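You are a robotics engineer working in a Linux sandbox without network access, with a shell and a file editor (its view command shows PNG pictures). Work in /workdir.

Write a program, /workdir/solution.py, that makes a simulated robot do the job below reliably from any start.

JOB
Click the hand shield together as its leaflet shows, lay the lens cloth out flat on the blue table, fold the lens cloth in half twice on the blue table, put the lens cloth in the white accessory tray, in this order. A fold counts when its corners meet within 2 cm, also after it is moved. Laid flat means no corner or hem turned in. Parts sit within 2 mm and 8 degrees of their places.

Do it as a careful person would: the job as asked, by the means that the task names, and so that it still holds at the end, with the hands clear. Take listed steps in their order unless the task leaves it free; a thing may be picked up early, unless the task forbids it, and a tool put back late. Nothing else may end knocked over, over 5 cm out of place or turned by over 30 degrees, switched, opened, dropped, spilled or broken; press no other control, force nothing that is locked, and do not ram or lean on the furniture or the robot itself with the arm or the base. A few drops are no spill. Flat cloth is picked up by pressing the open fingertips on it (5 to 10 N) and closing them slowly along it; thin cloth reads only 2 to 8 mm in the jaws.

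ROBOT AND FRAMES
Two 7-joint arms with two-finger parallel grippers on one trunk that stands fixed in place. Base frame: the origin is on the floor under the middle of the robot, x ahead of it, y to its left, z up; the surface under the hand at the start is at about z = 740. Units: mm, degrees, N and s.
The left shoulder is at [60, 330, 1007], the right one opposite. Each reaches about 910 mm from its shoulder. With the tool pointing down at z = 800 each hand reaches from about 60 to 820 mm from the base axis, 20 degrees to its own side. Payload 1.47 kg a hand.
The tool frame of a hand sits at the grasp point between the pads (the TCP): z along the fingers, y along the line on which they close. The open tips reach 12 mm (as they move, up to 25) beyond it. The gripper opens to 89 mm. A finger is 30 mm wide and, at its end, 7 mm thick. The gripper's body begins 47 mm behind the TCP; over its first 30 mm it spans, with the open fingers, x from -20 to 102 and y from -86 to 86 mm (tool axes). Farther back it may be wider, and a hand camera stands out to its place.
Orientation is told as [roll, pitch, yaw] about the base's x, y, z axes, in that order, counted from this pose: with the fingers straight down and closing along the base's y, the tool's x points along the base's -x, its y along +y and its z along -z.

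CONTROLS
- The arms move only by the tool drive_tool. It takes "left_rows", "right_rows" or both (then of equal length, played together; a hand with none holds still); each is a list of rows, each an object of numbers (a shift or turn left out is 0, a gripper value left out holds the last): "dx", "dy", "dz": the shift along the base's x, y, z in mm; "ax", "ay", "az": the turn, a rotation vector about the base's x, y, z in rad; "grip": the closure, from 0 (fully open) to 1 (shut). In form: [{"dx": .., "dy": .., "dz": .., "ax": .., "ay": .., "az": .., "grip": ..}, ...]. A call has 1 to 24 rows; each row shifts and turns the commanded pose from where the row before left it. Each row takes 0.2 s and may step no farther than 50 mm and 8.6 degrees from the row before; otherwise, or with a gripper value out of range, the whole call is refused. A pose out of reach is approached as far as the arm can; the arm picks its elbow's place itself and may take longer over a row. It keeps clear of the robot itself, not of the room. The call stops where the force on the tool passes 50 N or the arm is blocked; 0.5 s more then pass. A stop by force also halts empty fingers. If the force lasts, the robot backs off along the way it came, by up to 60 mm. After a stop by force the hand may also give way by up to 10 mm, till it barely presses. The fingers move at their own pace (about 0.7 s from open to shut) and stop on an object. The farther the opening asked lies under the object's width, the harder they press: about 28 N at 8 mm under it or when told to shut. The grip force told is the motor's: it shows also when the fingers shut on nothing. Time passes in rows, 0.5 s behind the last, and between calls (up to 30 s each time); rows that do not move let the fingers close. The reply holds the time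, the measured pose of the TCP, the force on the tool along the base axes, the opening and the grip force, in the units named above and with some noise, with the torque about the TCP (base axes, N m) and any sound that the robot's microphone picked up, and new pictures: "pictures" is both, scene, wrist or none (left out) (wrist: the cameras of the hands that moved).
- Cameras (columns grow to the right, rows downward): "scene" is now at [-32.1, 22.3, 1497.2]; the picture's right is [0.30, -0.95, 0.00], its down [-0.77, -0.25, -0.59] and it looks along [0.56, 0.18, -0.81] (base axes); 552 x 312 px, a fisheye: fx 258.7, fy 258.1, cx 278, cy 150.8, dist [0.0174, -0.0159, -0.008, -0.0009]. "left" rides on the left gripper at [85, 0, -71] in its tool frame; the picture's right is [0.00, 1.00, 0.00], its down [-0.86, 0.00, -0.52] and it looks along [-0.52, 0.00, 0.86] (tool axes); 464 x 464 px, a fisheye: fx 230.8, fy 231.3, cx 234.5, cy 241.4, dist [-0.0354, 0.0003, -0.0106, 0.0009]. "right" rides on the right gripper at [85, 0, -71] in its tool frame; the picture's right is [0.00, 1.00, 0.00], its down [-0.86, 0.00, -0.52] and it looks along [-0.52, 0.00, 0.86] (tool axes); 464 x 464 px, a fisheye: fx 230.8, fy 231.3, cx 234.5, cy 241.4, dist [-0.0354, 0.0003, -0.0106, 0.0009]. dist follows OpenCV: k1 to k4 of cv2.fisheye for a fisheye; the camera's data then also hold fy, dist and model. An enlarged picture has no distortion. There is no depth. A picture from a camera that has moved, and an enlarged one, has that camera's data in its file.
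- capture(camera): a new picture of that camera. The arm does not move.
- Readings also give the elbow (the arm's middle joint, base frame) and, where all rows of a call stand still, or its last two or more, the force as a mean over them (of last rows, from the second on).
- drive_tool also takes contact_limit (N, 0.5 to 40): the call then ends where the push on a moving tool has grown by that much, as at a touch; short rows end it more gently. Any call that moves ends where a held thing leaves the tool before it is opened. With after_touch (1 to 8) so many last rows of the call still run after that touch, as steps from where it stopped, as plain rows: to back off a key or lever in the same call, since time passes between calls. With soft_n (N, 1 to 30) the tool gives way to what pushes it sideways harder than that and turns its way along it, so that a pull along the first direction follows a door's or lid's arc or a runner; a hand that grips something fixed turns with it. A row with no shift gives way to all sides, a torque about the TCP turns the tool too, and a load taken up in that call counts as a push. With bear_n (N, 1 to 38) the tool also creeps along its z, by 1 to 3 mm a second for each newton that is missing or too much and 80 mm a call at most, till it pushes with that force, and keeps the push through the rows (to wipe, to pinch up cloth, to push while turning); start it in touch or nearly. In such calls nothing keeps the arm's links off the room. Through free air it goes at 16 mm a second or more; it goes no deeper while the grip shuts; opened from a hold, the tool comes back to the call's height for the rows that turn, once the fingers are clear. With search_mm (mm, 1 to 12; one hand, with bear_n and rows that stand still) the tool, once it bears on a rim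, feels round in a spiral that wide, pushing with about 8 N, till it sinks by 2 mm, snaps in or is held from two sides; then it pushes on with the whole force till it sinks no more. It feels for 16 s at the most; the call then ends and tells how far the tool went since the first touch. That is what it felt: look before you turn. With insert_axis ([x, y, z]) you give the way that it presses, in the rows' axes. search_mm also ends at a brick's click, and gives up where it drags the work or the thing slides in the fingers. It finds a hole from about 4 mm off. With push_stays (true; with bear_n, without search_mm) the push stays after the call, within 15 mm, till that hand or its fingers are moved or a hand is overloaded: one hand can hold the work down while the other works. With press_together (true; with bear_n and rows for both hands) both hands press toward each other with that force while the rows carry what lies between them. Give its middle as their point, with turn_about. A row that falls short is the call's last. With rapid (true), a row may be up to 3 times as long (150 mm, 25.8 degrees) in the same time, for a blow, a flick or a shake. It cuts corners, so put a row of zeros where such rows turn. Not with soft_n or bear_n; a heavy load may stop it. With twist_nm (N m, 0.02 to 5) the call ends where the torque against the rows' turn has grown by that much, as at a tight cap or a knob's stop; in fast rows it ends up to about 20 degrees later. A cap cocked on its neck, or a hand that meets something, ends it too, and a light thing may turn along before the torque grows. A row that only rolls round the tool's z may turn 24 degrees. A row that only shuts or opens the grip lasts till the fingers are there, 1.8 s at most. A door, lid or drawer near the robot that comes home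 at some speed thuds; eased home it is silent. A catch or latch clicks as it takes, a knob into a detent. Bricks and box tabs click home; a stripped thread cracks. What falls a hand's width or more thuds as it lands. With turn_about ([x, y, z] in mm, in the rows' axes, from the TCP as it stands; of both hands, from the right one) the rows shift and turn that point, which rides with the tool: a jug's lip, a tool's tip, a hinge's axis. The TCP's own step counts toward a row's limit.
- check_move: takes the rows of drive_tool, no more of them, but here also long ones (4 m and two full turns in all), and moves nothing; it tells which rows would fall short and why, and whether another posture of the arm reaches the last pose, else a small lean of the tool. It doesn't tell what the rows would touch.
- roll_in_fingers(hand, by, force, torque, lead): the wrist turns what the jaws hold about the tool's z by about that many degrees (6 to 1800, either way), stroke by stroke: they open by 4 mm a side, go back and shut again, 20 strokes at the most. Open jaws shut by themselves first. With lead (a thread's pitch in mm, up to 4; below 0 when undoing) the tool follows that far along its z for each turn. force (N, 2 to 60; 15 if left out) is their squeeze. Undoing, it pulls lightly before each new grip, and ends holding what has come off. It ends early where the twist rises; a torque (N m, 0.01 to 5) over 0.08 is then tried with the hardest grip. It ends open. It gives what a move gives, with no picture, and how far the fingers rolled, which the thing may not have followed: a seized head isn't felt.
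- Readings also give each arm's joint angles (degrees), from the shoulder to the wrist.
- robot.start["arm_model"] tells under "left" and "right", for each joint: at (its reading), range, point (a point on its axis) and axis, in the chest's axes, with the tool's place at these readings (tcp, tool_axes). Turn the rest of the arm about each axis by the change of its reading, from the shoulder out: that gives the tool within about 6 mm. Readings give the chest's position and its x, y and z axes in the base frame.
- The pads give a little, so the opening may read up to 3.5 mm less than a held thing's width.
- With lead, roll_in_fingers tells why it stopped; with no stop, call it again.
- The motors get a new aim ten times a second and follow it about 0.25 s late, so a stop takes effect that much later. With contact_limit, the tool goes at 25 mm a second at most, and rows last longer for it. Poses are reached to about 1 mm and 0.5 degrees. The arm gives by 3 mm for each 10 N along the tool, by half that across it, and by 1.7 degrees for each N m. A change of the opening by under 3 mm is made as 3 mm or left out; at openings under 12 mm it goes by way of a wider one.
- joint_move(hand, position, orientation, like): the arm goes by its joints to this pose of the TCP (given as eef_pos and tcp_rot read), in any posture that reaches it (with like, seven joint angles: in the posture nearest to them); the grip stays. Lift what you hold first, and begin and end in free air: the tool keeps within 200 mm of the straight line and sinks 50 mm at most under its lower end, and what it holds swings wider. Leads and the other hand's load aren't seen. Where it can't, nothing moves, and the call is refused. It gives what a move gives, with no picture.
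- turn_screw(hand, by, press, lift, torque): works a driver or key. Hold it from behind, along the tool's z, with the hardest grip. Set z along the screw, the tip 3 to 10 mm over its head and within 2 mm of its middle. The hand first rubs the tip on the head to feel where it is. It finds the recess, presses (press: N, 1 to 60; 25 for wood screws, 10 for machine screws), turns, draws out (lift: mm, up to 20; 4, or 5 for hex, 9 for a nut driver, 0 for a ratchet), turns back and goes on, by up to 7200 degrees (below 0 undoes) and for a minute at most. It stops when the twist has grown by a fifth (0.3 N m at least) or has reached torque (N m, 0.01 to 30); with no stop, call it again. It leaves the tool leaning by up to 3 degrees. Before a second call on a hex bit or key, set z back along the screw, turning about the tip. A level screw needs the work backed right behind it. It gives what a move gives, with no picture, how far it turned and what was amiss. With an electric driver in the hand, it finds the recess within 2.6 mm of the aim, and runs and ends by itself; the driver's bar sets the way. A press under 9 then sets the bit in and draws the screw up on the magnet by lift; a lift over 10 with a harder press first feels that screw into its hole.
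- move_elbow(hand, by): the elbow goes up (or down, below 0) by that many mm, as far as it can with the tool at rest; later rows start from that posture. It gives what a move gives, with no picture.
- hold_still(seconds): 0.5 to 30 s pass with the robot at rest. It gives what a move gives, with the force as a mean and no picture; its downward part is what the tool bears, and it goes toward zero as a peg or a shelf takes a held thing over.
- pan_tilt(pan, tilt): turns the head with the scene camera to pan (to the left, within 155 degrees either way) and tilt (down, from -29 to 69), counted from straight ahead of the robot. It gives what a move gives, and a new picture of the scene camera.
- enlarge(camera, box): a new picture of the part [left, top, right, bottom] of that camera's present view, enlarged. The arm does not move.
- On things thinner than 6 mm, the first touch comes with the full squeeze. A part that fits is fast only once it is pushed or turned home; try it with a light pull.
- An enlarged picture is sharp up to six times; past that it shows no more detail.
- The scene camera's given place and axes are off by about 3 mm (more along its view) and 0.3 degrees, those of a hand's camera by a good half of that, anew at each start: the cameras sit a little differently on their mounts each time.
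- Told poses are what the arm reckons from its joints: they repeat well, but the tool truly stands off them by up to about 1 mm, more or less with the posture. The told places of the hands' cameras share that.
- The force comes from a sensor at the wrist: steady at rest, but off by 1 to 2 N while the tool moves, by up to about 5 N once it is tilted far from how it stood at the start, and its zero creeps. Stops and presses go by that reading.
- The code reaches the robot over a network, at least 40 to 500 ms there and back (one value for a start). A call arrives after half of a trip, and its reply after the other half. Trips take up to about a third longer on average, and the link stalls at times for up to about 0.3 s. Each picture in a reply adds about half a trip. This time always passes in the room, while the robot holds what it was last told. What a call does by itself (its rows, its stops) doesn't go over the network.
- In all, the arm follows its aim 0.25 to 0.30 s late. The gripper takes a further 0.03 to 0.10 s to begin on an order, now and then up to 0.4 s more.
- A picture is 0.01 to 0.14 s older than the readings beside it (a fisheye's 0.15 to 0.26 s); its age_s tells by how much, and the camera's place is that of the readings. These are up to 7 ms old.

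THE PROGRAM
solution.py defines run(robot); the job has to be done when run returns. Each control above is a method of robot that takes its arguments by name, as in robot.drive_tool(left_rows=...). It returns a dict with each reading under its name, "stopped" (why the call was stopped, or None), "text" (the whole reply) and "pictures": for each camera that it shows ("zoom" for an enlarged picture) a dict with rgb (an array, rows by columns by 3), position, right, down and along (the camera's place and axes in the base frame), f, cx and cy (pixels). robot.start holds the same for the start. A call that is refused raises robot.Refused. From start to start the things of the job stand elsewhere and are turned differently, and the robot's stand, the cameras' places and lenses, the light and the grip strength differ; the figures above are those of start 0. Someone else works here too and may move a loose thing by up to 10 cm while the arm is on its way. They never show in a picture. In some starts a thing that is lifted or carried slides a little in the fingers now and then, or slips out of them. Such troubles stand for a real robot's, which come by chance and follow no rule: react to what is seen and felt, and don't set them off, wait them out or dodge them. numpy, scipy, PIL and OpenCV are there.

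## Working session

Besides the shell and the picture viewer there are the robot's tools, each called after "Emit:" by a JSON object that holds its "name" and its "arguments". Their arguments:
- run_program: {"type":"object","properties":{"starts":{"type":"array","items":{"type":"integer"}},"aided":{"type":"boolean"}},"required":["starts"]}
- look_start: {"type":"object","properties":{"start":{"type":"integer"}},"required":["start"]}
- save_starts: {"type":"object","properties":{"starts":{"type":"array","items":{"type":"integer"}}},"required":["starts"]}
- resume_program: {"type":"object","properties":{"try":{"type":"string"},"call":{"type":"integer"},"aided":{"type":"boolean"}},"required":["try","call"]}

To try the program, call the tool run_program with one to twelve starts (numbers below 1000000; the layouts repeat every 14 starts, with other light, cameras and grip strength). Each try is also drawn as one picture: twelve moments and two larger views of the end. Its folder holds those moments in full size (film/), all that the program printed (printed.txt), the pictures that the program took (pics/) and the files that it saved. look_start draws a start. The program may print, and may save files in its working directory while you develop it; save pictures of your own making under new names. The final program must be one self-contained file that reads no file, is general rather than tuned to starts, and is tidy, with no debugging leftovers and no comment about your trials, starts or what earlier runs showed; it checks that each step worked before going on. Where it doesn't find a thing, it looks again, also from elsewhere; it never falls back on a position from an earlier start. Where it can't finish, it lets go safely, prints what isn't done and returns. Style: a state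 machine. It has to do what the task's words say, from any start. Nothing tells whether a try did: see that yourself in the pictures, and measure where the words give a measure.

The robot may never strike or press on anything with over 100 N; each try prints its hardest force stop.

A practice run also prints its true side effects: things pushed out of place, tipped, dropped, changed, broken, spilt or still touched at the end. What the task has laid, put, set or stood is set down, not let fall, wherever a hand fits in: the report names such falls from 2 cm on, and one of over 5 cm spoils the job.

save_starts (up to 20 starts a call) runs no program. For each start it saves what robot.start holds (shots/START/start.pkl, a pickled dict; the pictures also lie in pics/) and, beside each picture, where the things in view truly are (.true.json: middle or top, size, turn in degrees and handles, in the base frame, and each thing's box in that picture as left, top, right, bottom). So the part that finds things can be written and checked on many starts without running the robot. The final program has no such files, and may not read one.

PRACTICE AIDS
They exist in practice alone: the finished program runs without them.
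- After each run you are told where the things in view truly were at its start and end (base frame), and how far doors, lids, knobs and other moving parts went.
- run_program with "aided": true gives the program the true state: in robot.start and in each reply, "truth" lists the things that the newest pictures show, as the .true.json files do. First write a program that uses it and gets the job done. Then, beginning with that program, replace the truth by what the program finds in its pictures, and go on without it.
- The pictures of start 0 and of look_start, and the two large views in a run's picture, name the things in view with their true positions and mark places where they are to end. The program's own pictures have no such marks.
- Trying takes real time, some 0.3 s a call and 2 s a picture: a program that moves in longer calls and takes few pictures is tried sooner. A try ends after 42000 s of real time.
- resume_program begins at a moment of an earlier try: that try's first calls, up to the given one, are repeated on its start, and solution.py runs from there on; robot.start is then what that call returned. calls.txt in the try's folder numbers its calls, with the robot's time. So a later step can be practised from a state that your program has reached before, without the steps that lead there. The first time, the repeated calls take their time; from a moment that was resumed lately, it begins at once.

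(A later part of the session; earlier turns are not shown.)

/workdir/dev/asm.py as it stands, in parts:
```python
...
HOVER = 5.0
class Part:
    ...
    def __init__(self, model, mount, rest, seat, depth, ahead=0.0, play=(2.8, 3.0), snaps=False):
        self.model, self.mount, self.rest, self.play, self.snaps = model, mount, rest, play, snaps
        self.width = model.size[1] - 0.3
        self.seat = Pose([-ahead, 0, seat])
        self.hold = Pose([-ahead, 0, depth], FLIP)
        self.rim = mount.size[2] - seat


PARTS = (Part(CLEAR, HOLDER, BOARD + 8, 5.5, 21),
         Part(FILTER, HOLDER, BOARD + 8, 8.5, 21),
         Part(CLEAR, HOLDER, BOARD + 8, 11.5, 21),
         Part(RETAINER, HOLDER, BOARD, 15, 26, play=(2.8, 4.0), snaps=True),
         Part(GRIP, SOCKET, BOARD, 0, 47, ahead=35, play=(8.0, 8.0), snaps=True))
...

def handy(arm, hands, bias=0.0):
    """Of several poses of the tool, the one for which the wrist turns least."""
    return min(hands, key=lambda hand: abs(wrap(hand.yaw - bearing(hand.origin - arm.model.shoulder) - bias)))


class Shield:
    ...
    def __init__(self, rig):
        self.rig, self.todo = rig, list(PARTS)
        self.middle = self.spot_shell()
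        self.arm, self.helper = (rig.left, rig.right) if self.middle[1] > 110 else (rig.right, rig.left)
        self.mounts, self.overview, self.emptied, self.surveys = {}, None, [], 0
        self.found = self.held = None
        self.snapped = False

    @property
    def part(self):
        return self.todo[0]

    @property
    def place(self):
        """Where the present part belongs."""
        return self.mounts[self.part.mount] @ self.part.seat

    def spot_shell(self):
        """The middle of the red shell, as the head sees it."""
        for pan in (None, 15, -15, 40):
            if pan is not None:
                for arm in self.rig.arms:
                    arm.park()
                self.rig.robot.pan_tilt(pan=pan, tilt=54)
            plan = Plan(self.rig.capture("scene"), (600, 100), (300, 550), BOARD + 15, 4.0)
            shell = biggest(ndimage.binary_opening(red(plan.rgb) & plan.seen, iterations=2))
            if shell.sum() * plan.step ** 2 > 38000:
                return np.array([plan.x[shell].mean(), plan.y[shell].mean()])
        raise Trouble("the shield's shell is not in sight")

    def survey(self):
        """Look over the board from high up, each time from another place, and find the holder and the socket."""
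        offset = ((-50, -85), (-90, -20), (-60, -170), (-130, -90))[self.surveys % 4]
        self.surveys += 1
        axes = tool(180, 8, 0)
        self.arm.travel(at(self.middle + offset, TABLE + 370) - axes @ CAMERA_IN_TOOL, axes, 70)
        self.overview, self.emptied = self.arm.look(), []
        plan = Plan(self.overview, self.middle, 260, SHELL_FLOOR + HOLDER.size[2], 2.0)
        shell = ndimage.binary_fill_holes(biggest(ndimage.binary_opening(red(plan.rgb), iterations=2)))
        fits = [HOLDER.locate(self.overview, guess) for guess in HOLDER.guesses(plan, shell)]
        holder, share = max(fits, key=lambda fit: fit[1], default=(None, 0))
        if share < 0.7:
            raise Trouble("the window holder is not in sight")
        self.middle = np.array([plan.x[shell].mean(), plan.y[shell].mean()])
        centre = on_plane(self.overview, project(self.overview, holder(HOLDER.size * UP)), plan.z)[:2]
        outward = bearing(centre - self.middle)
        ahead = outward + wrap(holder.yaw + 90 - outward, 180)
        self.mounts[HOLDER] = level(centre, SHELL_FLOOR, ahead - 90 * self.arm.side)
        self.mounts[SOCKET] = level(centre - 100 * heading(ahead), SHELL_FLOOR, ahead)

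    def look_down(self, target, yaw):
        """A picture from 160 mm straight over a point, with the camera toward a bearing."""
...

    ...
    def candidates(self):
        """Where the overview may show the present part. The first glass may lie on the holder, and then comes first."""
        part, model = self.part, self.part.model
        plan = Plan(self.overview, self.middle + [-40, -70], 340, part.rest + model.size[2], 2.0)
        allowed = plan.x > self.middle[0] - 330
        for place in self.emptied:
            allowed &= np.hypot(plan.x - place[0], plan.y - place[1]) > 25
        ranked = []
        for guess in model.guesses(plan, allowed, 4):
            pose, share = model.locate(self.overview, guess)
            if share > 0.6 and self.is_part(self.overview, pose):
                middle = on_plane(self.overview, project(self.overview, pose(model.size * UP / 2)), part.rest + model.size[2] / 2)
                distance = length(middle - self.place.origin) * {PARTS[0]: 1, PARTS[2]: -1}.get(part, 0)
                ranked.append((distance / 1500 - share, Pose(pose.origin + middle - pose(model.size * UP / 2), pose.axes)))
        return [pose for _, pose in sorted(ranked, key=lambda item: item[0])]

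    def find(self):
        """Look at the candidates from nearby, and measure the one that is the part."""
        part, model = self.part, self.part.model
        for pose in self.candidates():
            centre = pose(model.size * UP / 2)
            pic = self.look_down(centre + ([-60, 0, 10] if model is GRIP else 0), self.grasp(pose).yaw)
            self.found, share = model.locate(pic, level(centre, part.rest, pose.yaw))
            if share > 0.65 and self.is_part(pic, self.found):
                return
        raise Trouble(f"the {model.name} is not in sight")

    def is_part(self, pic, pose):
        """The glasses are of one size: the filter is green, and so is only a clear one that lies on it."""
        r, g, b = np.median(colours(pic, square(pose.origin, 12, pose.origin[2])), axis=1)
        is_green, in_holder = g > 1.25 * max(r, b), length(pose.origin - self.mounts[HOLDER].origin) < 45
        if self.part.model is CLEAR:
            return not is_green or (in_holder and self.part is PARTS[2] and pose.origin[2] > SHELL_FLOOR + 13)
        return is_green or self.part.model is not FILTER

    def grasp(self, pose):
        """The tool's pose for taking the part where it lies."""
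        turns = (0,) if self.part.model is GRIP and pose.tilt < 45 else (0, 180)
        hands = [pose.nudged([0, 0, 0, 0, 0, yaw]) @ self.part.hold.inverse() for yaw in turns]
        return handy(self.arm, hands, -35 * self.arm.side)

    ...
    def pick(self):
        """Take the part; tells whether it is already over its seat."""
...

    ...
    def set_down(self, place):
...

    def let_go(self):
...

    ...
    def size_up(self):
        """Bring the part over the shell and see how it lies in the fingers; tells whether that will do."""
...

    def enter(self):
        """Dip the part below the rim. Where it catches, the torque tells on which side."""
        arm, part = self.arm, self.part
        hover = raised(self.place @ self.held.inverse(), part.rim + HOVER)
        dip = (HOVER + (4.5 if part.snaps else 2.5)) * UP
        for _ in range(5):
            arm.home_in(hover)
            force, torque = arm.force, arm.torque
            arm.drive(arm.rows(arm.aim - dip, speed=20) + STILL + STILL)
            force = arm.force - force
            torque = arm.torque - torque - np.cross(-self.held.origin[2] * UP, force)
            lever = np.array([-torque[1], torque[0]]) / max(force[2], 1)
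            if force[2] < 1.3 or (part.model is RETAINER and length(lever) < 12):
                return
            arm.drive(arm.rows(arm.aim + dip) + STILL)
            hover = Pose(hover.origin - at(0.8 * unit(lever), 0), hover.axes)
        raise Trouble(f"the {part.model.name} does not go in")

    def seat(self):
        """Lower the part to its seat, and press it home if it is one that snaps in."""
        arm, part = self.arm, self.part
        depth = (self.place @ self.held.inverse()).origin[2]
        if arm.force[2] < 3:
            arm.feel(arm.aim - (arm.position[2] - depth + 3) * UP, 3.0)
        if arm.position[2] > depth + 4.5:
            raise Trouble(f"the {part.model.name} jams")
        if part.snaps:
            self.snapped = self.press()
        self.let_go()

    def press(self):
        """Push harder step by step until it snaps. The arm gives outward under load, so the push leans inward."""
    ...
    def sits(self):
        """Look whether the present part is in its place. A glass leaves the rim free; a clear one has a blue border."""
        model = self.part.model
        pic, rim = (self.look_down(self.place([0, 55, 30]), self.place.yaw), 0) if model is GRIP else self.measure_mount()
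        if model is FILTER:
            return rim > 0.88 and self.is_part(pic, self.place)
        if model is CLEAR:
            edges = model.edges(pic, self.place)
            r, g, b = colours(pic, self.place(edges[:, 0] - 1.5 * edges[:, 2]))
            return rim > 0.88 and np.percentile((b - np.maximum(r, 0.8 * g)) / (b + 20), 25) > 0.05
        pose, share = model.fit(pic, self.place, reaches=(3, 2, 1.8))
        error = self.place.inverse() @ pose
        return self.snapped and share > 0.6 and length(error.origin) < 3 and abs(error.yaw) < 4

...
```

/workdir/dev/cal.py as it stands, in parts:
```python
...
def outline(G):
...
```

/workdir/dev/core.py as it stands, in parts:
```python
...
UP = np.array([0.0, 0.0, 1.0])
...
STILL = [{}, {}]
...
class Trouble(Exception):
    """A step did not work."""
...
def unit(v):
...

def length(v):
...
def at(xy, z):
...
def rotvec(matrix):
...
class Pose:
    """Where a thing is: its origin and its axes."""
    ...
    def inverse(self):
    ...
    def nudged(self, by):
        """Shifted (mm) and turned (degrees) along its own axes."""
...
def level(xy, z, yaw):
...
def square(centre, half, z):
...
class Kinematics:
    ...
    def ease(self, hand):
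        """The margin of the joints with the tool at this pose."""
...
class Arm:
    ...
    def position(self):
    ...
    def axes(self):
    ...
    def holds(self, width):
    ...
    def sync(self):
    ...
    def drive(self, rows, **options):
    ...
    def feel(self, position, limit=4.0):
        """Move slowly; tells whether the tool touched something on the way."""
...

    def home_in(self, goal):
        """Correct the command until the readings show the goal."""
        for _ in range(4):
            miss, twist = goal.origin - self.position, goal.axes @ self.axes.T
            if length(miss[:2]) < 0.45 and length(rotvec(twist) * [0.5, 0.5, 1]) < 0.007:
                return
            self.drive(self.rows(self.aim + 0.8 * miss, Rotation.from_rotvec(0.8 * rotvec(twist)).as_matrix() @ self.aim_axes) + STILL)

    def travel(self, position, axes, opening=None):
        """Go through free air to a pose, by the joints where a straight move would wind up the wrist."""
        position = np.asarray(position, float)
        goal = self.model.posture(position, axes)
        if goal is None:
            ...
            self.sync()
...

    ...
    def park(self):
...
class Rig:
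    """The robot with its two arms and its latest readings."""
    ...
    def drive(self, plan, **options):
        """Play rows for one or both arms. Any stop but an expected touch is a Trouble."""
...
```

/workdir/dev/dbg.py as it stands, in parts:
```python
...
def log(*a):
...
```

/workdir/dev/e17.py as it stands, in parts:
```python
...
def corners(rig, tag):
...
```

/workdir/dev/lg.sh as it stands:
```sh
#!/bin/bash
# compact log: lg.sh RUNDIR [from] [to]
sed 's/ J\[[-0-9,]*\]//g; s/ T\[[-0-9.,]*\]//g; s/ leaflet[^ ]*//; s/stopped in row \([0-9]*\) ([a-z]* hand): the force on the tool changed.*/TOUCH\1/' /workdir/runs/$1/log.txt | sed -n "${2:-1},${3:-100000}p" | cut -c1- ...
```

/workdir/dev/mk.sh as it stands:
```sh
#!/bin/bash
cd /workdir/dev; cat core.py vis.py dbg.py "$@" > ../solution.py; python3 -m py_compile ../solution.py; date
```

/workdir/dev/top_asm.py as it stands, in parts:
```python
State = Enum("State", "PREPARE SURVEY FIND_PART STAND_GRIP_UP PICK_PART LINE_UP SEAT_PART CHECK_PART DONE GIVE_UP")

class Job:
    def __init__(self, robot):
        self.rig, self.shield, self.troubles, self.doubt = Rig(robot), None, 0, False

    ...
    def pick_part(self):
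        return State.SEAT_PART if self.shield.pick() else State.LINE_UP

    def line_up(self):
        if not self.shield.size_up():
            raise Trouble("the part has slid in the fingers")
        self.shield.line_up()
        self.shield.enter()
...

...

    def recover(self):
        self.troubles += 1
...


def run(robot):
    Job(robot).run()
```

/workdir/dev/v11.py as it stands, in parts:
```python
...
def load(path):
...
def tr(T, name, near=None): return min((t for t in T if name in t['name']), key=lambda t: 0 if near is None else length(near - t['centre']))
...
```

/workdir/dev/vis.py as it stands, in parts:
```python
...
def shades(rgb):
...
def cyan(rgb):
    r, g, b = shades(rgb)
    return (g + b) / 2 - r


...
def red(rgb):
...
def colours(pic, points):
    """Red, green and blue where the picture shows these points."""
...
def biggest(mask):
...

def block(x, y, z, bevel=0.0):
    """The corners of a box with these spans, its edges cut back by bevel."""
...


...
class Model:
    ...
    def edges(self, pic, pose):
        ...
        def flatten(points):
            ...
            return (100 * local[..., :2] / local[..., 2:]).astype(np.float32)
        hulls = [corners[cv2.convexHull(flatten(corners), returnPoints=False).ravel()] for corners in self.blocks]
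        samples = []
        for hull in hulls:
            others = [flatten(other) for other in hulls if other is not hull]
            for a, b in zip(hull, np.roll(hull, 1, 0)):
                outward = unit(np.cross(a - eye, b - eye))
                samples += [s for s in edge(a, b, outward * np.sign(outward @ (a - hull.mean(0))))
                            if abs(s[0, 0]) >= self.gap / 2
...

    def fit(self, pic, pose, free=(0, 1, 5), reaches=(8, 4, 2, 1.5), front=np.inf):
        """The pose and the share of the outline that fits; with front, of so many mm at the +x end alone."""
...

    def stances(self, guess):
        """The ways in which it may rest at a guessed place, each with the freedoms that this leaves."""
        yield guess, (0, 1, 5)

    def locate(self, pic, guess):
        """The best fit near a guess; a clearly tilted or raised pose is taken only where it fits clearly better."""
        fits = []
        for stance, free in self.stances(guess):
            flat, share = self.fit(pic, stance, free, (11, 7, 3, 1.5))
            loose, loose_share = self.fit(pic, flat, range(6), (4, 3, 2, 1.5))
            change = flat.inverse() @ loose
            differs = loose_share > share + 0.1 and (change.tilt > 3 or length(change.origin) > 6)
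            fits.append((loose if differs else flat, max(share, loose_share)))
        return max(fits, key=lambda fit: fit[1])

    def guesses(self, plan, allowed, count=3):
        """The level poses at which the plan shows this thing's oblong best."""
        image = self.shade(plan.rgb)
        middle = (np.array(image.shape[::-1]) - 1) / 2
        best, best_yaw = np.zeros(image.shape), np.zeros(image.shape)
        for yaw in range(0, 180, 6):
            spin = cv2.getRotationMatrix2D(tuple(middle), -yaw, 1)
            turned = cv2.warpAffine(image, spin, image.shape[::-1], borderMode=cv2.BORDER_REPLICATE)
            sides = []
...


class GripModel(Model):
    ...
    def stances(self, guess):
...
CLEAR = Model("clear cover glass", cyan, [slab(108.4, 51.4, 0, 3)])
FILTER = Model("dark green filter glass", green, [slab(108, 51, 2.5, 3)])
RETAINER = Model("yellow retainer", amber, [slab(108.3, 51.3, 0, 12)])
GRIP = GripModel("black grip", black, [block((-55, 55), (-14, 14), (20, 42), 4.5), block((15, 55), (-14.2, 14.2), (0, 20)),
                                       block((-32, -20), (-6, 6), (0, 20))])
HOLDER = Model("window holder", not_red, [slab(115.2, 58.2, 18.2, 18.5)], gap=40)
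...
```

```bash
cd /workdir; for s in 49 53; do sed 's/ J\[[-0-9,]*\]//g; s/ l \[3[23][0-9.]*,4[78][^w]*w88...0..//; s/ leaflet[^ ]*//; s/ shield[^ ]*//' runs/028_start$s/log.txt | grep -m1 -B32 "glass does not go" | cut -c1-170 | head -20; done; dev/lg.sh 028_start49 | tail -22 | grep -v "^t"; dev/lg.sh 028_start46 | grep -B5 "not in sight"
```

```text
t96.0 r [530.7,-188.6,779.1] [-0.2,-0.1,-90.2] F[0.0,-0.5,0.3] T[0.08,0.01,0.0] w50.9/18.6  
== LINE_UP
t97.1 r [530.2,-188.9,821.0] [-0.3,-0.1,-90.1] F[-0.2,0.0,-0.2] T[0.0,-0.03,0.0] w50.9/18.7  
t99.3 r [650.0,7.1,820.0] [-0.3,-0.1,-90.1] F[0.1,-0.3,0.0] T[0.04,0.01,0.0] w50.9/18.9  
  pic 012_size_up cover[650,8,760]y-90t0 green[650,8,763]y-90t0 cover[649,8,801]y-90t0 glass[446,-244,756]y113t0 shield[603,8,766]y-90t0
    fit clear cover glass [649.9   7.5 800.6] yaw 89.9 moved [ 0.46 -0.02  1.56] [-0.  -0.1  0. ] share 0.85
t100.9 r [650.3,7.1,806.8] [-0.1,0.0,-90.2] F[-0.1,-0.2,0.6] T[0.04,-0.02,-0.01] w50.9/18.6  
t102.1 r [650.2,7.2,796.0] [-0.2,-0.1,-90.1] F[0.2,-0.1,-0.1] T[0.02,0.03,0.01] w50.9/18.8  
t103.2 r [650.1,7.2,796.2] [-0.2,-0.1,-90.1] F[0.1,0.0,0.1] T[-0.01,0.02,0.01] w50.9/19.1  
  pic 013_line_up cover[650,8,760]y-90t0 green[650,8,763]y-90t0 cover[650,8,777]y-90t0 glass[446,-244,756]y113t0 shield[603,8,766]y-90t0
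    fit window holder [649.1   7.2 753. ] yaw 89.8 moved [-0.34  0.78  0.  ] [0. 0. 0.] share 0.83
    fit clear cover glass [650.1   7.7 776.8] yaw 89.9 moved [ 0.04 -0.   -0.  ] [0. 0. 0.] share 1.00
t105.0 r [648.9,6.4,795.8] [-0.1,-0.1,-90.6] F[0.2,0.2,0.4] T[0.0,-0.02,0.02] w50.9/18.5  
t107.0 r [649.7,7.0,794.9] [0.4,-0.4,-90.7] F[-6.0,-3.0,10.3] T[-0.19,-0.14,-0.17] w50.9/19.2  
t108.4 r [649.8,6.5,795.3] [-0.1,-0.3,-90.5] F[-0.3,-0.4,0.7] T[-0.01,-0.02,-0.01] w50.9/18.8  
t109.8 r [648.7,6.7,795.8] [-0.1,-0.2,-90.4] F[-0.1,-0.3,0.4] T[-0.01,0.0,-0.01] w50.9/19.4  
t111.2 r [647.7,7.1,795.5] [-0.2,-0.2,-89.9] F[0.2,-0.3,-0.1] T[0.05,0.02,0.0] w50.9/18.4  
t112.6 r [648.8,7.8,796.4] [0.5,0.1,-90.4] F[0.1,-0.2,0.0] T[0.03,0.02,0.01] w50.9/19.1  
t114.0 r [648.2,6.6,796.1] [-0.2,-0.3,-90.4] F[0.1,-0.1,0.1] T[0.02,0.01,0.01] w50.9/19.0  
t115.9 r [648.8,8.0,793.0] [0.2,-0.1,-90.2] F[-1.0,0.7,5.8] T[-0.14,0.13,-0.06] w50.9/16.0  
t128.1 r [529.5,-187.0,779.1] [0.1,0.2,-89.9] F[-0.5,-0.1,-0.1] T[0.01,-0.07,0.0] w66.3/0.0  
t130.1 r [529.5,-187.0,779.4] [0.1,0.2,-89.9] F[-0.2,0.2,0.2] T[-0.04,-0.04,0.0] w50.8/16.8  
== LINE_UP
t131.4 r [529.3,-187.1,821.4] [0.1,0.2,-89.9] F[-0.6,-0.2,-0.3] T[0.03,-0.09,-0.01] w50.8/16.6  
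t133.7 r [650.2,7.6,821.5] [0.1,0.2,-89.9] F[-0.6,-0.2,-0.2] T[0.03,-0.09,0.0] w50.8/16.8  
  pic 016_size_up cover[651,8,760]y-90t0 green[651,7,763]y-90t0 cover[650,9,801]y-90t0 glass[418,-261,755]y-126t9 shield[604,8,766]y-90t0
    fit clear cover glass [650.5   8.4 800.8] yaw 90.1 moved [ 0.72 -0.25  0.26] [-0.   0.2  0. ] share 0.88
t135.7 r [649.7,6.6,807.5] [0.1,0.2,-89.9] F[-0.5,-0.5,0.0] T[0.08,-0.08,0.0] w50.8/16.3  
t136.9 r [649.6,5.6,797.4] [0.1,0.2,-89.9] F[-0.7,0.1,-0.1] T[-0.02,-0.11,0.0] w50.8/16.7  
t138.2 r [649.8,6.6,797.1] [0.1,0.2,-89.9] F[-0.6,-0.2,-0.1] T[0.03,-0.08,0.0] w50.8/16.9  
  pic 017_line_up cover[651,8,760]y-90t0 green[651,7,763]y-90t0 cover[650,8,777]y-90t0 glass[418,-261,755]y-126t9 shield[604,8,766]y-90t0
    fit window holder [650.7   7.1 753. ] yaw 90.0 moved [-0.87 -0.49  0.  ] [0. 0. 0.] share 0.85
    fit clear cover glass [650.1   7.2 776.4] yaw 90.1 moved [-0.15  0.    0.  ] [0. 0. 0.] share 0.97
t140.1  
t141.6 r [651.2,6.7,797.3] [-0.4,0.3,-90.4] F[-0.4,-0.2,0.1] T[0.03,-0.07,0.0] w50.8/16.5  
t143.2 r [649.9,6.7,797.8] [0.1,0.2,-89.9] F[-0.5,-0.3,-0.2] T[0.04,-0.07,0.0] w50.8/17.3  
t144.6 r [651.0,6.3,797.6] [0.1,0.2,-89.9] F[-0.4,0.0,0.0] T[0.0,-0.07,0.0] w50.8/17.0  
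t146.7 r [650.9,6.3,794.9] [0.0,0.1,-89.9] F[-3.8,-2.2,7.1] T[-0.12,0.11,0.01] w50.8/17.0  
t148.2 r [650.8,5.8,796.8] [0.1,0.2,-89.9] F[-0.6,0.3,-0.2] T[-0.04,-0.09,0.01] w50.8/16.9  
t149.7 r [651.1,6.9,796.8] [0.1,0.2,-89.9] F[-0.3,0.0,-0.1] T[-0.01,-0.06,0.0] w50.8/16.6  
== SURVEY
  pic 030_survey cover[651,6,760]y-91t0 green[651,6,763]y-91t0 cover[650,5,766]y-91t0 glass[655,8,778]y91t0 shield[434,5,771]y0t0 shield[604,6,766]y-91t0
    locate window holder [650.7   6.4 749.8] yaw 89.5 tilt 5.2 share 0.84
    locate window holder [654.2 -15.  837.4] yaw 83.1 tilt 30.4 share 0.57
    locate window holder [668.2 -23.  773.8] yaw 179.9 tilt 18.6 share 0.56
  pic 031_measure_mount cover[651,6,760]y-91t0 green[651,6,763]y-91t0 cover[650,5,766]y-91t0 glass[655,8,778]y91t0 shield[434,5,771]y0t0 shield[604,6,766]y-91t0
    fit window holder [649.9   4.5 753. ] yaw 89.3 moved [ 0.51 -1.74  0.  ] [ 0.   0.  -0.2] share 0.51
    fit yellow retainer [654.2   6.5 768. ] yaw 91.0 moved [ 2.04 -4.29  0.  ] [0.  0.  1.7] share 0.50
== FIND_PART
    locate yellow retainer [653.    8.8 788.5] yaw 89.4 tilt 7.6 share 1.00
    locate yellow retainer [555.3 263.9 737.6] yaw 118.5 tilt 69.5 share 0.71
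    locate yellow retainer [571.3 199.8 756. ] yaw 79.0 tilt 0.0 share 0.45
    locate yellow retainer [683.3  84.6 779.9] yaw -0.9 tilt 4.2 share 0.64
  pic 032_find cover[651,6,760]y-91t0 green[651,6,763]y-91t0 cover[650,5,766]y-91t0 glass[655,8,778]y91t0 shield[434,5,771]y0t0 shield[604,6,766]y-91t0
    locate yellow retainer [658.   16.4 756. ] yaw 91.2 tilt 0.0 share 0.52
!! the right hand does not reach [596. 173. 845.]
t106.4 r [442.3,38.8,1027.9] [-0.1,8.2,-180.0] F[0.1,0.3,0.1] w70.3/0.0  
  pic 016_survey cover[650,58,760]y-90t0 green[650,58,763]y-90t0 cover[650,58,766]y-90t0 glass[563,-21,780]y63t21 shield[434,55,771]y0t0 shield[604,58,766]y-90t0
    locate window holder [536.8  28.8 740.6] yaw 74.9 tilt 37.8 share 0.62
    locate window holder [618.8  31.7 768.2] yaw 164.0 tilt 32.6 share 0.50
    locate window holder [602.5 -12.3 762.2] yaw 155.9 tilt 0.0 share 0.37
!! the window holder is not in sight
--
t139.2 r [408.5,-21.9,1027.0] [0.0,7.9,179.9] F[0.0,0.1,0.1] w70.1/0.1  
  pic 021_survey cover[650,58,760]y-90t0 green[650,58,763]y-90t0 cover[650,58,766]y-90t0 glass[563,-20,779]y63t20 shield[434,55,771]y0t0 shield[604,58,766]y-90t0
    locate window holder [543.4  27.7 735.1] yaw 70.1 tilt 39.0 share 0.53
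    locate window holder [597.7  22.6 823. ] yaw -175.4 tilt 20.5 share 0.49
    locate window holder [601.5   2.1 791.9] yaw -1.3 tilt 40.6 share 0.54
!! the window holder is not in sight
```

```bash
cd /workdir/dev; python - <<'E'
s=open('vis.py').read()
s=s.replace('''    r, g, b = shades(rgb)
    return np.minimum(r, g) - b
''','''    """Yellow, also where it is overexposed to white."""
    r, g, b = shades(rgb)
    return np.maximum(np.minimum(r, g) - b, 2.5 * (np.minimum(r, g) - 195))
''')
a=s.index("    def stances(self, guess):\n        \"\"\"The ways"); b=s.index("    def guesses(self, plan")
s=s[:a]+'''    def stances(self, guess):
        """The ways in which it may rest at a guessed place, each with the freedoms that this leaves."""
        yield guess, (0, 1, 5)

    def locate(self, pic, guess):
        """The best fit near a guess. A tilted, raised or sunken pose is taken only where it fits clearly better."""
        fits = []
        for stance, free in self.stances(guess):
            pose, share = self.fit(pic, stance, free, (11, 7, 3, 1.5))
            best = share
            for nearer in (0, 16, -14):
                if best > 0.85:
                    break
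                start = Pose(pose.origin + nearer * unit(pic["position"] - pose.origin), pose.axes)
                loose, loose_share = self.fit(pic, self.fit(pic, start, free, (9, 4))[0], range(6), (4, 3, 2, 1.5))
                if loose_share > best + 0.08:
                    best, found = loose_share, Pose(loose.origin - 2 * unit(pic["position"] - loose.origin), loose.axes)
            if best > share and ((pose.inverse() @ found).tilt > 3 or abs(found.origin[2] - pose.origin[2]) > 4.5):
                pose = found
            fits.append((pose, best))
        return max(fits, key=lambda fit: fit[1])

'''+s[b:]
s=s.replace('''def block(x, y, z, bevel=0.0):''','''def hull(mask):
    """The mask with its dents and holes filled."""
    points = cv2.findNonZero(mask.astype(np.uint8))
    return mask if points is None else cv2.fillConvexPoly(mask.astype(np.uint8), cv2.convexHull(points), 1) > 0


def block(x, y, z, bevel=0.0):''')
s=s.replace("hulls = [corners[","outlines = [corners[").replace("for hull in hulls:\n            others = [flatten(other) for other in hulls if other is not hull]\n            for a, b in zip(hull, np.roll(hull, 1, 0)):","for outline in outlines:\n            others = [flatten(other) for other in outlines if other is not outline]\n            for a, b in zip(outline, np.roll(outline, 1, 0)):").replace("(a - hull.mean(0))","(a - outline.mean(0))")
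open('vis.py','w').write(s)

s=open('asm.py').read()
s=s.replace("shell = ndimage.binary_fill_holes(biggest(ndimage.binary_opening(red(plan.rgb), iterations=2)))","shell = hull(biggest(ndimage.binary_opening(red(plan.rgb), iterations=2)))")
s=s.replace("HOLDER.guesses(plan, shell)]","HOLDER.guesses(plan, shell, 4)]")
s=s.replace("self.rim = mount.size[2] - seat","self.rim = mount.size[2] + 0.8 - seat")
s=s.replace('''            pic = self.look_down(centre + ([-60, 0, 10] if model is GRIP else 0), self.grasp(pose).yaw)
''','''            hand = self.grasp(level(centre, part.rest, pose.yaw) if model is not GRIP else pose)
            if max(arm.model.ease(hand) for arm in self.rig.arms) < 0:
                continue
            pic = self.look_down(centre + ([-60, 0, 10] if model is GRIP else 0), hand.yaw)
''')
a=s.index("    def enter(self):"); b=s.index("    def seat(self):")
s=s[:a]+'''    def enter(self):
        """Dip one side or corner below the rim, slide it against the wall, which centres the light shell, and level."""
        arm, part, place = self.arm, self.part, self.place
        inside = part.mount.size[:2] - 7
        low = np.sign((place.origin - arm.model.shoulder) @ place.axes)[:2] * [part.snaps, 1]
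        corner = Pose(at(low * inside / 2, 0) - at(part.seat.origin, 0))
        slope = np.degrees(5 * low / inside)

        def hand(aside, height, tilt, along=0.0):
            moved = place.nudged([aside * low[0] + along, aside * low[1], part.rim + height, 0, 0, 0])
            return moved @ corner.nudged([0, 0, 0, -tilt * slope[1], tilt * slope[0], 0]) @ corner.inverse() @ self.held.inverse()

        def rows(pose, speed=20):
            return arm.rows(pose.origin, pose.axes, speed=speed)

        along = 0.0
        for _ in range(5):
            force, torque = arm.force, arm.torque
            arm.drive(rows(hand(-1.5, HOVER, 1, along)) + STILL[:1] + rows(hand(-1.5, -3.5, 1, along)) + STILL)
            force = arm.force - force
            if part.model is RETAINER or force[2] < 2:
                arm.drive(rows(hand(1.5, -3.5, 1, along), 8) + STILL[:1] + rows(hand(1.2, -3.5, 0, along), 6))
                return
            torque = arm.torque - torque - np.cross(-self.held.origin[2] * UP, force)
            along += 0.9 * np.sign(torque @ place.axes[:, 1])
            arm.drive(arm.rows(arm.aim + (HOVER + 3.5) * UP) + STILL)
        raise Trouble(f"the {part.model.name} does not go in")

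'''+s[b:]
s=s.replace('''        if arm.force[2] < 3:
            arm.feel(arm.aim - (arm.position[2] - depth + 3) * UP, 3.0)
''','''        arm.feel(arm.aim - (arm.position[2] - depth + 3) * UP, 3.0)
''')
open('asm.py','w').write(s)
s=open('core.py').read()
a=s.index("    def home_in(self, goal):"); b=s.index("    def travel(")
open('home_in.txt','w').write(s[a:b])
s=s[:a]+s[b:]
open('core.py','w').write(s)
E
./mk.sh asm.py top_asm.py; cat > t5.py <<'E'
from v11 import *
# geometry check of the tilted entry
for part in (PARTS[0],PARTS[3],PARTS[4]):
    place=level([600,208],753,-90 if part.mount is HOLDER else 0)@part.seat
    inside = part.mount.size[:2] - 7
    low = np.sign((place.origin - [60,330,1007]) @ place.axes)[:2] * [part.snaps, 1]
    corner = Pose(at(low * inside / 2, 0) - at(part.seat.origin, 0)); slope = np.degrees(5 * low / inside)
    moved = place.nudged([-1.5 * low[0], -1.5 * low[1], part.rim -3.5, 0, 0, 0])
    P=moved @ corner.nudged([0, 0, 0, -slope[1], slope[0], 0]) @ corner.inverse()
    print(part.model.name, low, slope); print(P(np.array([[a*inside[0]/2-part.seat.origin[0],b*inside[1]/2,0] for a in (-1,1) for b in (-1,1)])))
import time
for run,tags in (('028_start44',['016_size_up']),('028_start52',None),('028_start53',None),('028_start46',None),('028_start42',None)):
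    for f in sorted(glob.glob('/workdir/runs/'+run+'/p_*size_up.pkl')):
        pic,P,R,w,T=pickle.load(open(f,'rb')); t=tr(T,'retainer')
        if t['centre'][2]<790: continue
        g=Pose(P,R)@PARTS[3].hold; p,s=RETAINER.fit(pic,g,(0,1,2,4),(8,4,2,1.5,1)); d=g.inverse()@p
        print(run[-2:],d.origin,np.degrees(rotvec(d.axes)).round(1),round(s,2),'true',g.inverse()(t['centre'])-6*UP,t['tilt'])
for run in ('028_start49','028_start46','028_start53','026_start46','027_start49'):
    for f in sorted(glob.glob('/workdir/runs/'+run+'/p_*find.pkl')):
        pic,P,R,w,T=pickle.load(open(f,'rb'))
        t=min((t for t in T if 'glass' in t['name']),key=lambda t:length((pic['position']-t['centre'])[:2]))
        m=RETAINER if 'ret' in t['name'] else CLEAR if 'clear' in t['name'] else FILTER
        t0=time.time(); p,s=m.locate(pic,level(np.array(t['centre'])+[3,3,0],750 if m is RETAINER else 758,t['yaw']+2))
        print(run,f[-12:-9],m.name[:6],t['centre'],t['tilt'],'err',p(m.size*UP/2)-t['centre'],'tilt %.1f s %.2f  %.1fs'%(p.tilt,s,time.time()-t0))
E
python t5.py
```

```text
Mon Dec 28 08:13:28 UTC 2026
clear cover glass [0. 1.] [0.  5.6]
[[573.14 262.1  773.79]
 [624.1  262.1  768.8 ]
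 [573.14 153.9  773.79]
 [624.1  153.9  768.8 ]]
yellow retainer [1. 1.] [2.65 5.6 ]
[[573.39 263.37 778.78]
 [624.34 263.48 773.79]
 [573.14 155.28 773.79]
 [624.1  155.4  768.8 ]]
black grip [ 1. -1.] [  7.13 -10.16]
[[578.71 194.96 764.76]
 [579.02 222.72 769.72]
 [618.6  195.4  759.8 ]
 [618.91 223.16 764.76]]
44 [-0.57 -0.01 -0.62] [-0.   0.5 -0. ] 0.99 true [-0.57 -0.   -0.9 ] 0
44 [ 0.61  0.11 -0.9 ] [0.  0.8 0. ] 0.99 true [ 0.8  -0.42 -0.7 ] 1
44 [-1.46 -0.17 -1.1 ] [0.  1.2 0. ] 0.85 true [-0.84 -0.2  -0.8 ] 0
44 [-0.45  0.14 -1.07] [-0.   0.5 -0. ] 0.99 true [-0.64  0.16 -1.4 ] 0
44 [ 1.13 -0.08 -0.89] [-0.   0.3  0. ] 0.99 true [ 0.54 -0.3  -1.2 ] 0
52 [ 0.52  0.05 -0.4 ] [0.  0.8 0. ] 0.91 true [ 1.1  -0.43 -0.8 ] 1
52 [-1.23  0.05 -1.81] [-0.   1.2 -0. ] 0.82 true [-0.7  -1.   -1.81] 1
52 [ 1.11  0.11 -0.53] [ 0.   0.4 -0. ] 0.91 true [ 1.67 -1.27 -1.7 ] 1
52 [-1.91 -0.15 -2.2 ] [ 0.   1.4 -0. ] 0.85 true [-1.6  -0.66 -2.7 ] 1
52 [-1.65  0.13 -2.04] [0.  1.5 0. ] 0.78 true [-0.86 -0.11 -2.1 ] 1
53 [-0.59 -0.26 -1.65] [ 0. -0.  0.] 0.94 true [ 0.4 -0.2 -1.4] 0
53 [-0.49 -0.28 -1.35] [-0.  0.  0.] 0.97 true [ 0.3   0.26 -1.2 ] 1
53 [-0.94 -0.19 -1.28] [-0.   0.1  0. ] 0.96 true [ 0.23 -0.09 -0.8 ] 0
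46 [ 0.03 -0.3  -0.14] [0.  0.2 0. ] 1.0 true [ 0.7   0.64 -0.9 ] 1
46 [-0.51 -0.19 -1.42] [0.  0.2 0. ] 0.98 true [ 0.9   0.12 -1.8 ] 1
42 [ 0.07 -0.2   0.11] [ 0.  0. -0.] 0.92 true [ 0.7   0.38 -0.3 ] 0
42 [-1.03  0.07 -0.74] [ 0.   0.3 -0. ] 0.94 true [-0.44 -0.25 -0.8 ] 1
42 [-0.49 -0.11  0.04] [ 0.  -0.2  0. ] 0.89 true [ 0.19  0.17 -0.8 ] 0
42 [-0.41  0.1  -1.27] [ 0.   1.1 -0. ] 0.83 true [ 0.4  -0.46 -0.2 ] 0
42 [-0.75 -0.11 -0.19] [0.  0.1 0. ] 0.91 true [-0.67  0.16 -0.6 ] 0
028_start49 003 clear  [690.0, -188.0, 759.0] 0 err [ 0.4  -0.69  0.5 ] tilt 0.0 s 1.00  0.1s
028_start49 007 dark g [610.0, -188.0, 759.0] 0 err [ 0.36 -0.27  0.5 ] tilt 0.0 s 0.80  0.2s
028_start49 011 clear  [530.0, -188.0, 759.0] 0 err [ 0.46 -0.71  0.5 ] tilt 0.0 s 1.00  0.1s
028_start49 016 clear  [530.0, -189.0, 759.0] 0 err [-0.41 -0.35  0.5 ] tilt 0.0 s 1.00  0.1s
028_start49 020 yellow [446.0, -244.0, 756.0] 0 err [ 0.24 -0.57  0.  ] tilt 0.0 s 0.91  0.0s
028_start49 024 yellow [655.0, 7.0, 776.0] 5 err [ 0.2  -0.12  0.63] tilt 3.3 s 1.00  0.2s
028_start49 029 yellow [655.0, 8.0, 778.0] 0 err [0.19 0.09 0.21] tilt 0.5 s 1.00  0.2s
028_start49 032 yellow [655.0, 8.0, 778.0] 0 err [ 0.13  0.42 -0.23] tilt 0.6 s 1.00  0.1s
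028_start46 003 clear  [690.0, -138.0, 759.0] 0 err [ 0.13 -1.46  0.5 ] tilt 0.0 s 0.95  0.0s
028_start46 007 dark g [610.0, -138.0, 759.0] 0 err [ 0.35 -0.96  0.5 ] tilt 0.0 s 0.81  0.3s
028_start46 011 clear  [530.0, -138.0, 759.0] 0 err [ 0.43 -1.18  0.5 ] tilt 0.0 s 1.00  0.0s
028_start46 015 yellow [412.0, -225.0, 753.0] 7 err [-0.05 -1.2  -1.03] tilt 6.3 s 1.00  0.1s
028_start46 019 yellow [563.0, -21.0, 780.0] 21 err [ 0.92 -1.57 -2.78] tilt 21.3 s 0.95  0.2s
028_start46 024 yellow [563.0, -20.0, 779.0] 20 err [ 0.62 -0.67 -0.22] tilt 20.5 s 1.00  0.2s
028_start53 003 clear  [690.0, -188.0, 759.0] 0 err [-0.05 -0.24  0.5 ] tilt 0.0 s 1.00  0.0s
028_start53 007 dark g [610.0, -188.0, 759.0] 0 err [-0.19  0.22  0.5 ] tilt 0.0 s 0.81  0.2s
028_start53 011 clear  [530.0, -188.0, 759.0] 0 err [ 0.08 -0.68  0.5 ] tilt 0.0 s 0.92  0.0s
028_start53 015 clear  [530.0, -185.0, 759.0] 0 err [-0.13 -0.96  0.5 ] tilt 0.0 s 1.00  0.0s
028_start53 020 clear  [530.0, -186.0, 759.0] 0 err [-0.08  0.22  0.5 ] tilt 0.0 s 1.00  0.0s
028_start53 024 yellow [418.0, -261.0, 755.0] 9 err [ 0.37  0.33 -1.38] tilt 8.7 s 1.00  0.1s
028_start53 028 yellow [417.0, -261.0, 755.0] 9 err [-0.1   0.09 -1.65] tilt 8.6 s 1.00  0.1s
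028_start53 033 yellow [417.0, -261.0, 755.0] 9 err [-0.33  0.   -1.32] tilt 8.7 s 1.00  0.1s
026_start46 003 clear  [690.0, -138.0, 759.0] 0 err [ 0.53 -0.97  0.5 ] tilt 0.0 s 1.00  0.0s
026_start46 008 clear  [690.0, -139.0, 759.0] 0 err [ 0.88 -0.77  0.5 ] tilt 0.0 s 0.85  0.0s
026_start46 013 clear  [691.0, -118.0, 759.0] 0 err [ 0.39 -2.3   0.5 ] tilt 0.0 s 1.00  0.1s
027_start49 003 clear  [690.0, -188.0, 759.0] 0 err [-0.44 -0.77  0.5 ] tilt 0.0 s 1.00  0.1s
027_start49 009 clear  [530.0, -188.0, 759.0] 0 err [ 0.2  -0.79  0.5 ] tilt 0.0 s 1.00  0.1s
027_start49 014 clear  [648.0, 7.0, 760.0] 0 err [-1.37 -0.72 18.88] tilt 7.5 s 0.83  0.2s
027_start49 017 clear  [544.0, -140.0, 769.0] 18 err [ 0.53 -0.15  0.87] tilt 18.9 s 1.00  0.1s
027_start49 020 clear  [648.0, 7.0, 760.0] 0 err [-1.01  3.81 12.19] tilt 4.1 s 0.74  0.2s
```

```bash
cd /workdir/dev; python - <<'E'
s=open('asm.py').read()
a=s.index("    def is_part(self"); b=s.index("    def grasp(self, pose):")
s=s[:a]+'''    def is_part(self, pic, pose):
        """The glasses are of one size: from nearby the filter is green, and a clear one has a blue border."""
        model = self.part.model
        if model is CLEAR:
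            edges = model.edges(pic, pose)
            r, g, b = colours(pic, pose(edges[:, 0] - 1.5 * edges[:, 2]))
            return np.percentile((b - np.maximum(r, 0.8 * g)) / (b + 20), 25) > 0.05
        return model is not FILTER or is_green(pic, pose)

'''+s[b:]
s=s.replace('''            if share > 0.6 and self.is_part(self.overview, pose):
''','''            mistaken = part in PARTS[:3] and is_green(self.overview, pose) != (model is FILTER)
            if share > 0.6 and (not mistaken or length(pose.origin - self.place.origin) < 45):
''')
s=s.replace('''def handy(arm''','''def is_green(pic, pose):
    r, g, b = np.median(colours(pic, square(pose.origin, 12, pose.origin[2])), axis=1)
    return g > 1.25 * max(r, b)


def handy(arm''')
s=s.replace('''        if model is FILTER:
            return rim > 0.88 and self.is_part(pic, self.place)
        if model is CLEAR:
            edges = model.edges(pic, self.place)
            r, g, b = colours(pic, self.place(edges[:, 0] - 1.5 * edges[:, 2]))
            return rim > 0.88 and np.percentile((b - np.maximum(r, 0.8 * g)) / (b + 20), 25) > 0.05
''','''        if not self.part.snaps:
            return rim > 0.88 and self.is_part(pic, self.place)
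''').replace("A glass leaves the rim free; a clear one has a blue border.","A glass that sits leaves the rim free.")
open('asm.py','w').write(s)
E
./mk.sh asm.py top_asm.py; cat > t6.py <<'E'
from v11 import *
o=[]
for f in sorted(glob.glob('/workdir/runs/02[678]*/p_*find.pkl')):
        pic,P,R,w,T=pickle.load(open(f,'rb'))
        t=min((t for t in T if 'glass' in t['name']),key=lambda t:length((pic['position']-t['centre'])[:2]))
        if 'ret' in t['name']: continue
        p,s=CLEAR.locate(pic,level(np.array(t['centre'])+[3,3,0],758,t['yaw']+2))
        e=CLEAR.edges(pic,p); r,g,b=colours(pic,p(e[:,0]-1.5*e[:,2]))
        o.append('%s%d:%.2f%s'%(t['name'][0],t['centre'][2]-700,np.percentile((b - np.maximum(r, 0.8 * g)) / (b + 20), 25),'G' if is_green(pic,p) else ''))
print(*sorted(o))
E
python t6.py
```

```text
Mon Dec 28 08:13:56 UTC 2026
c59:0.00 c59:0.19 c59:0.19 c59:0.19 c59:0.20 c59:0.20 c59:0.20 c59:0.20 c59:0.20 c59:0.20 c59:0.20 c59:0.20 c59:0.21 c59:0.21 c59:0.21 c59:0.21 c59:0.21 c59:0.21 c59:0.21 c59:0.22 c59:0.22 c59:0.22 c59:0.22 c59:0.22 c59:0.22 c59:0.22 c59:0.22 c59:0.22 c59:0.22 c59:0.23 c59:0.23 c59:0.25 c59:0.25 c59:0.25 c59:0.25 c59:0.25 c59:0.26 c60:-0.03 c60:-0.04 c60:-0.04G c60:-0.05G c60:-0.06 c60:-0.06G c60:-0.09 c60:-0.11G c60:-0.12G c60:-0.12G c60:-0.13G c69:0.21 d59:-0.07G d59:-0.07G d59:-0.07G d59:-0.12G d59:-0.12G d59:-0.12G d59:-0.13G d59:-0.14G d59:-0.15G d59:-0.15G d59:-0.15G d59:-0.17G d59:-0.17G d59:-0.17G d63:-0.07G d63:-0.09G d63:-0.09G d63:-0.10G d63:-0.10G d63:-0.11G
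```

```bash
cd /workdir/dev; python - <<'E'
s=open('asm.py').read()
s=s.replace('''        if part.snaps:
            self.snapped = self.press()
        self.let_go()
''','''        self.snapped = part.snaps and self.press()
        if part.snaps and not self.snapped:
            raise Trouble(f"the {part.model.name} does not snap in")
        self.let_go()
''')
s=s.replace('''    def spot_shell(self):''','''    @property
    def holding(self):
        return self.held is not None and self.arm.holds(self.part.width)

    def spot_shell(self):''')
open('asm.py','w').write(s)
s=open('top_asm.py').read()
s=s.replace("LINE_UP SEAT_PART","LINE_UP SEAT_PART PUT_BACK")
s=s.replace('''            raise Trouble("the part has slid in the fingers")
''','''            log('!! slid'); print('slid')
            self.troubles += 1
            return State.PUT_BACK
''')
s=s.replace('''        return State.SEAT_PART if self.shield.pick()''','''        self.tries = 0
        return State.SEAT_PART if self.shield.pick()''')
a=s.index("    def recover(self):"); b=s.index("def run(robot)")
s=s[:a]+'''    def put_back(self):
        self.shield.set_down(self.shield.found)
        return State.SURVEY

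    def recover(self):
        self.troubles += 1
        shield = self.shield
        for arm in self.rig.arms:
            arm.sync()
        if shield.holding and self.troubles < 12:
            self.tries += 1
            return State.LINE_UP if self.tries < 3 and self.troubles < 7 else State.PUT_BACK
        for _ in range(3):
            try:
                shield.let_go()
                shield.helper.park()
                break
            except (Trouble, self.rig.robot.Refused) as t:
                log('!! again', t)
        self.doubt = True
        return State.SURVEY if self.troubles < 7 else State.GIVE_UP


'''+s[b:]
s=s.replace("    def survey(self):\n","    def survey(self):\n        if self.troubles >= 7:\n            return State.GIVE_UP\n")
s=s.replace("self.rig, self.shield, self.troubles, self.doubt = Rig(robot), None, 0, False","self.rig, self.shield, self.troubles, self.doubt, self.tries = Rig(robot), None, 0, False, 0")
open('top_asm.py','w').write(s)
E
./mk.sh asm.py top_asm.py
```

```text
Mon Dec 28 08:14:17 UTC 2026
```

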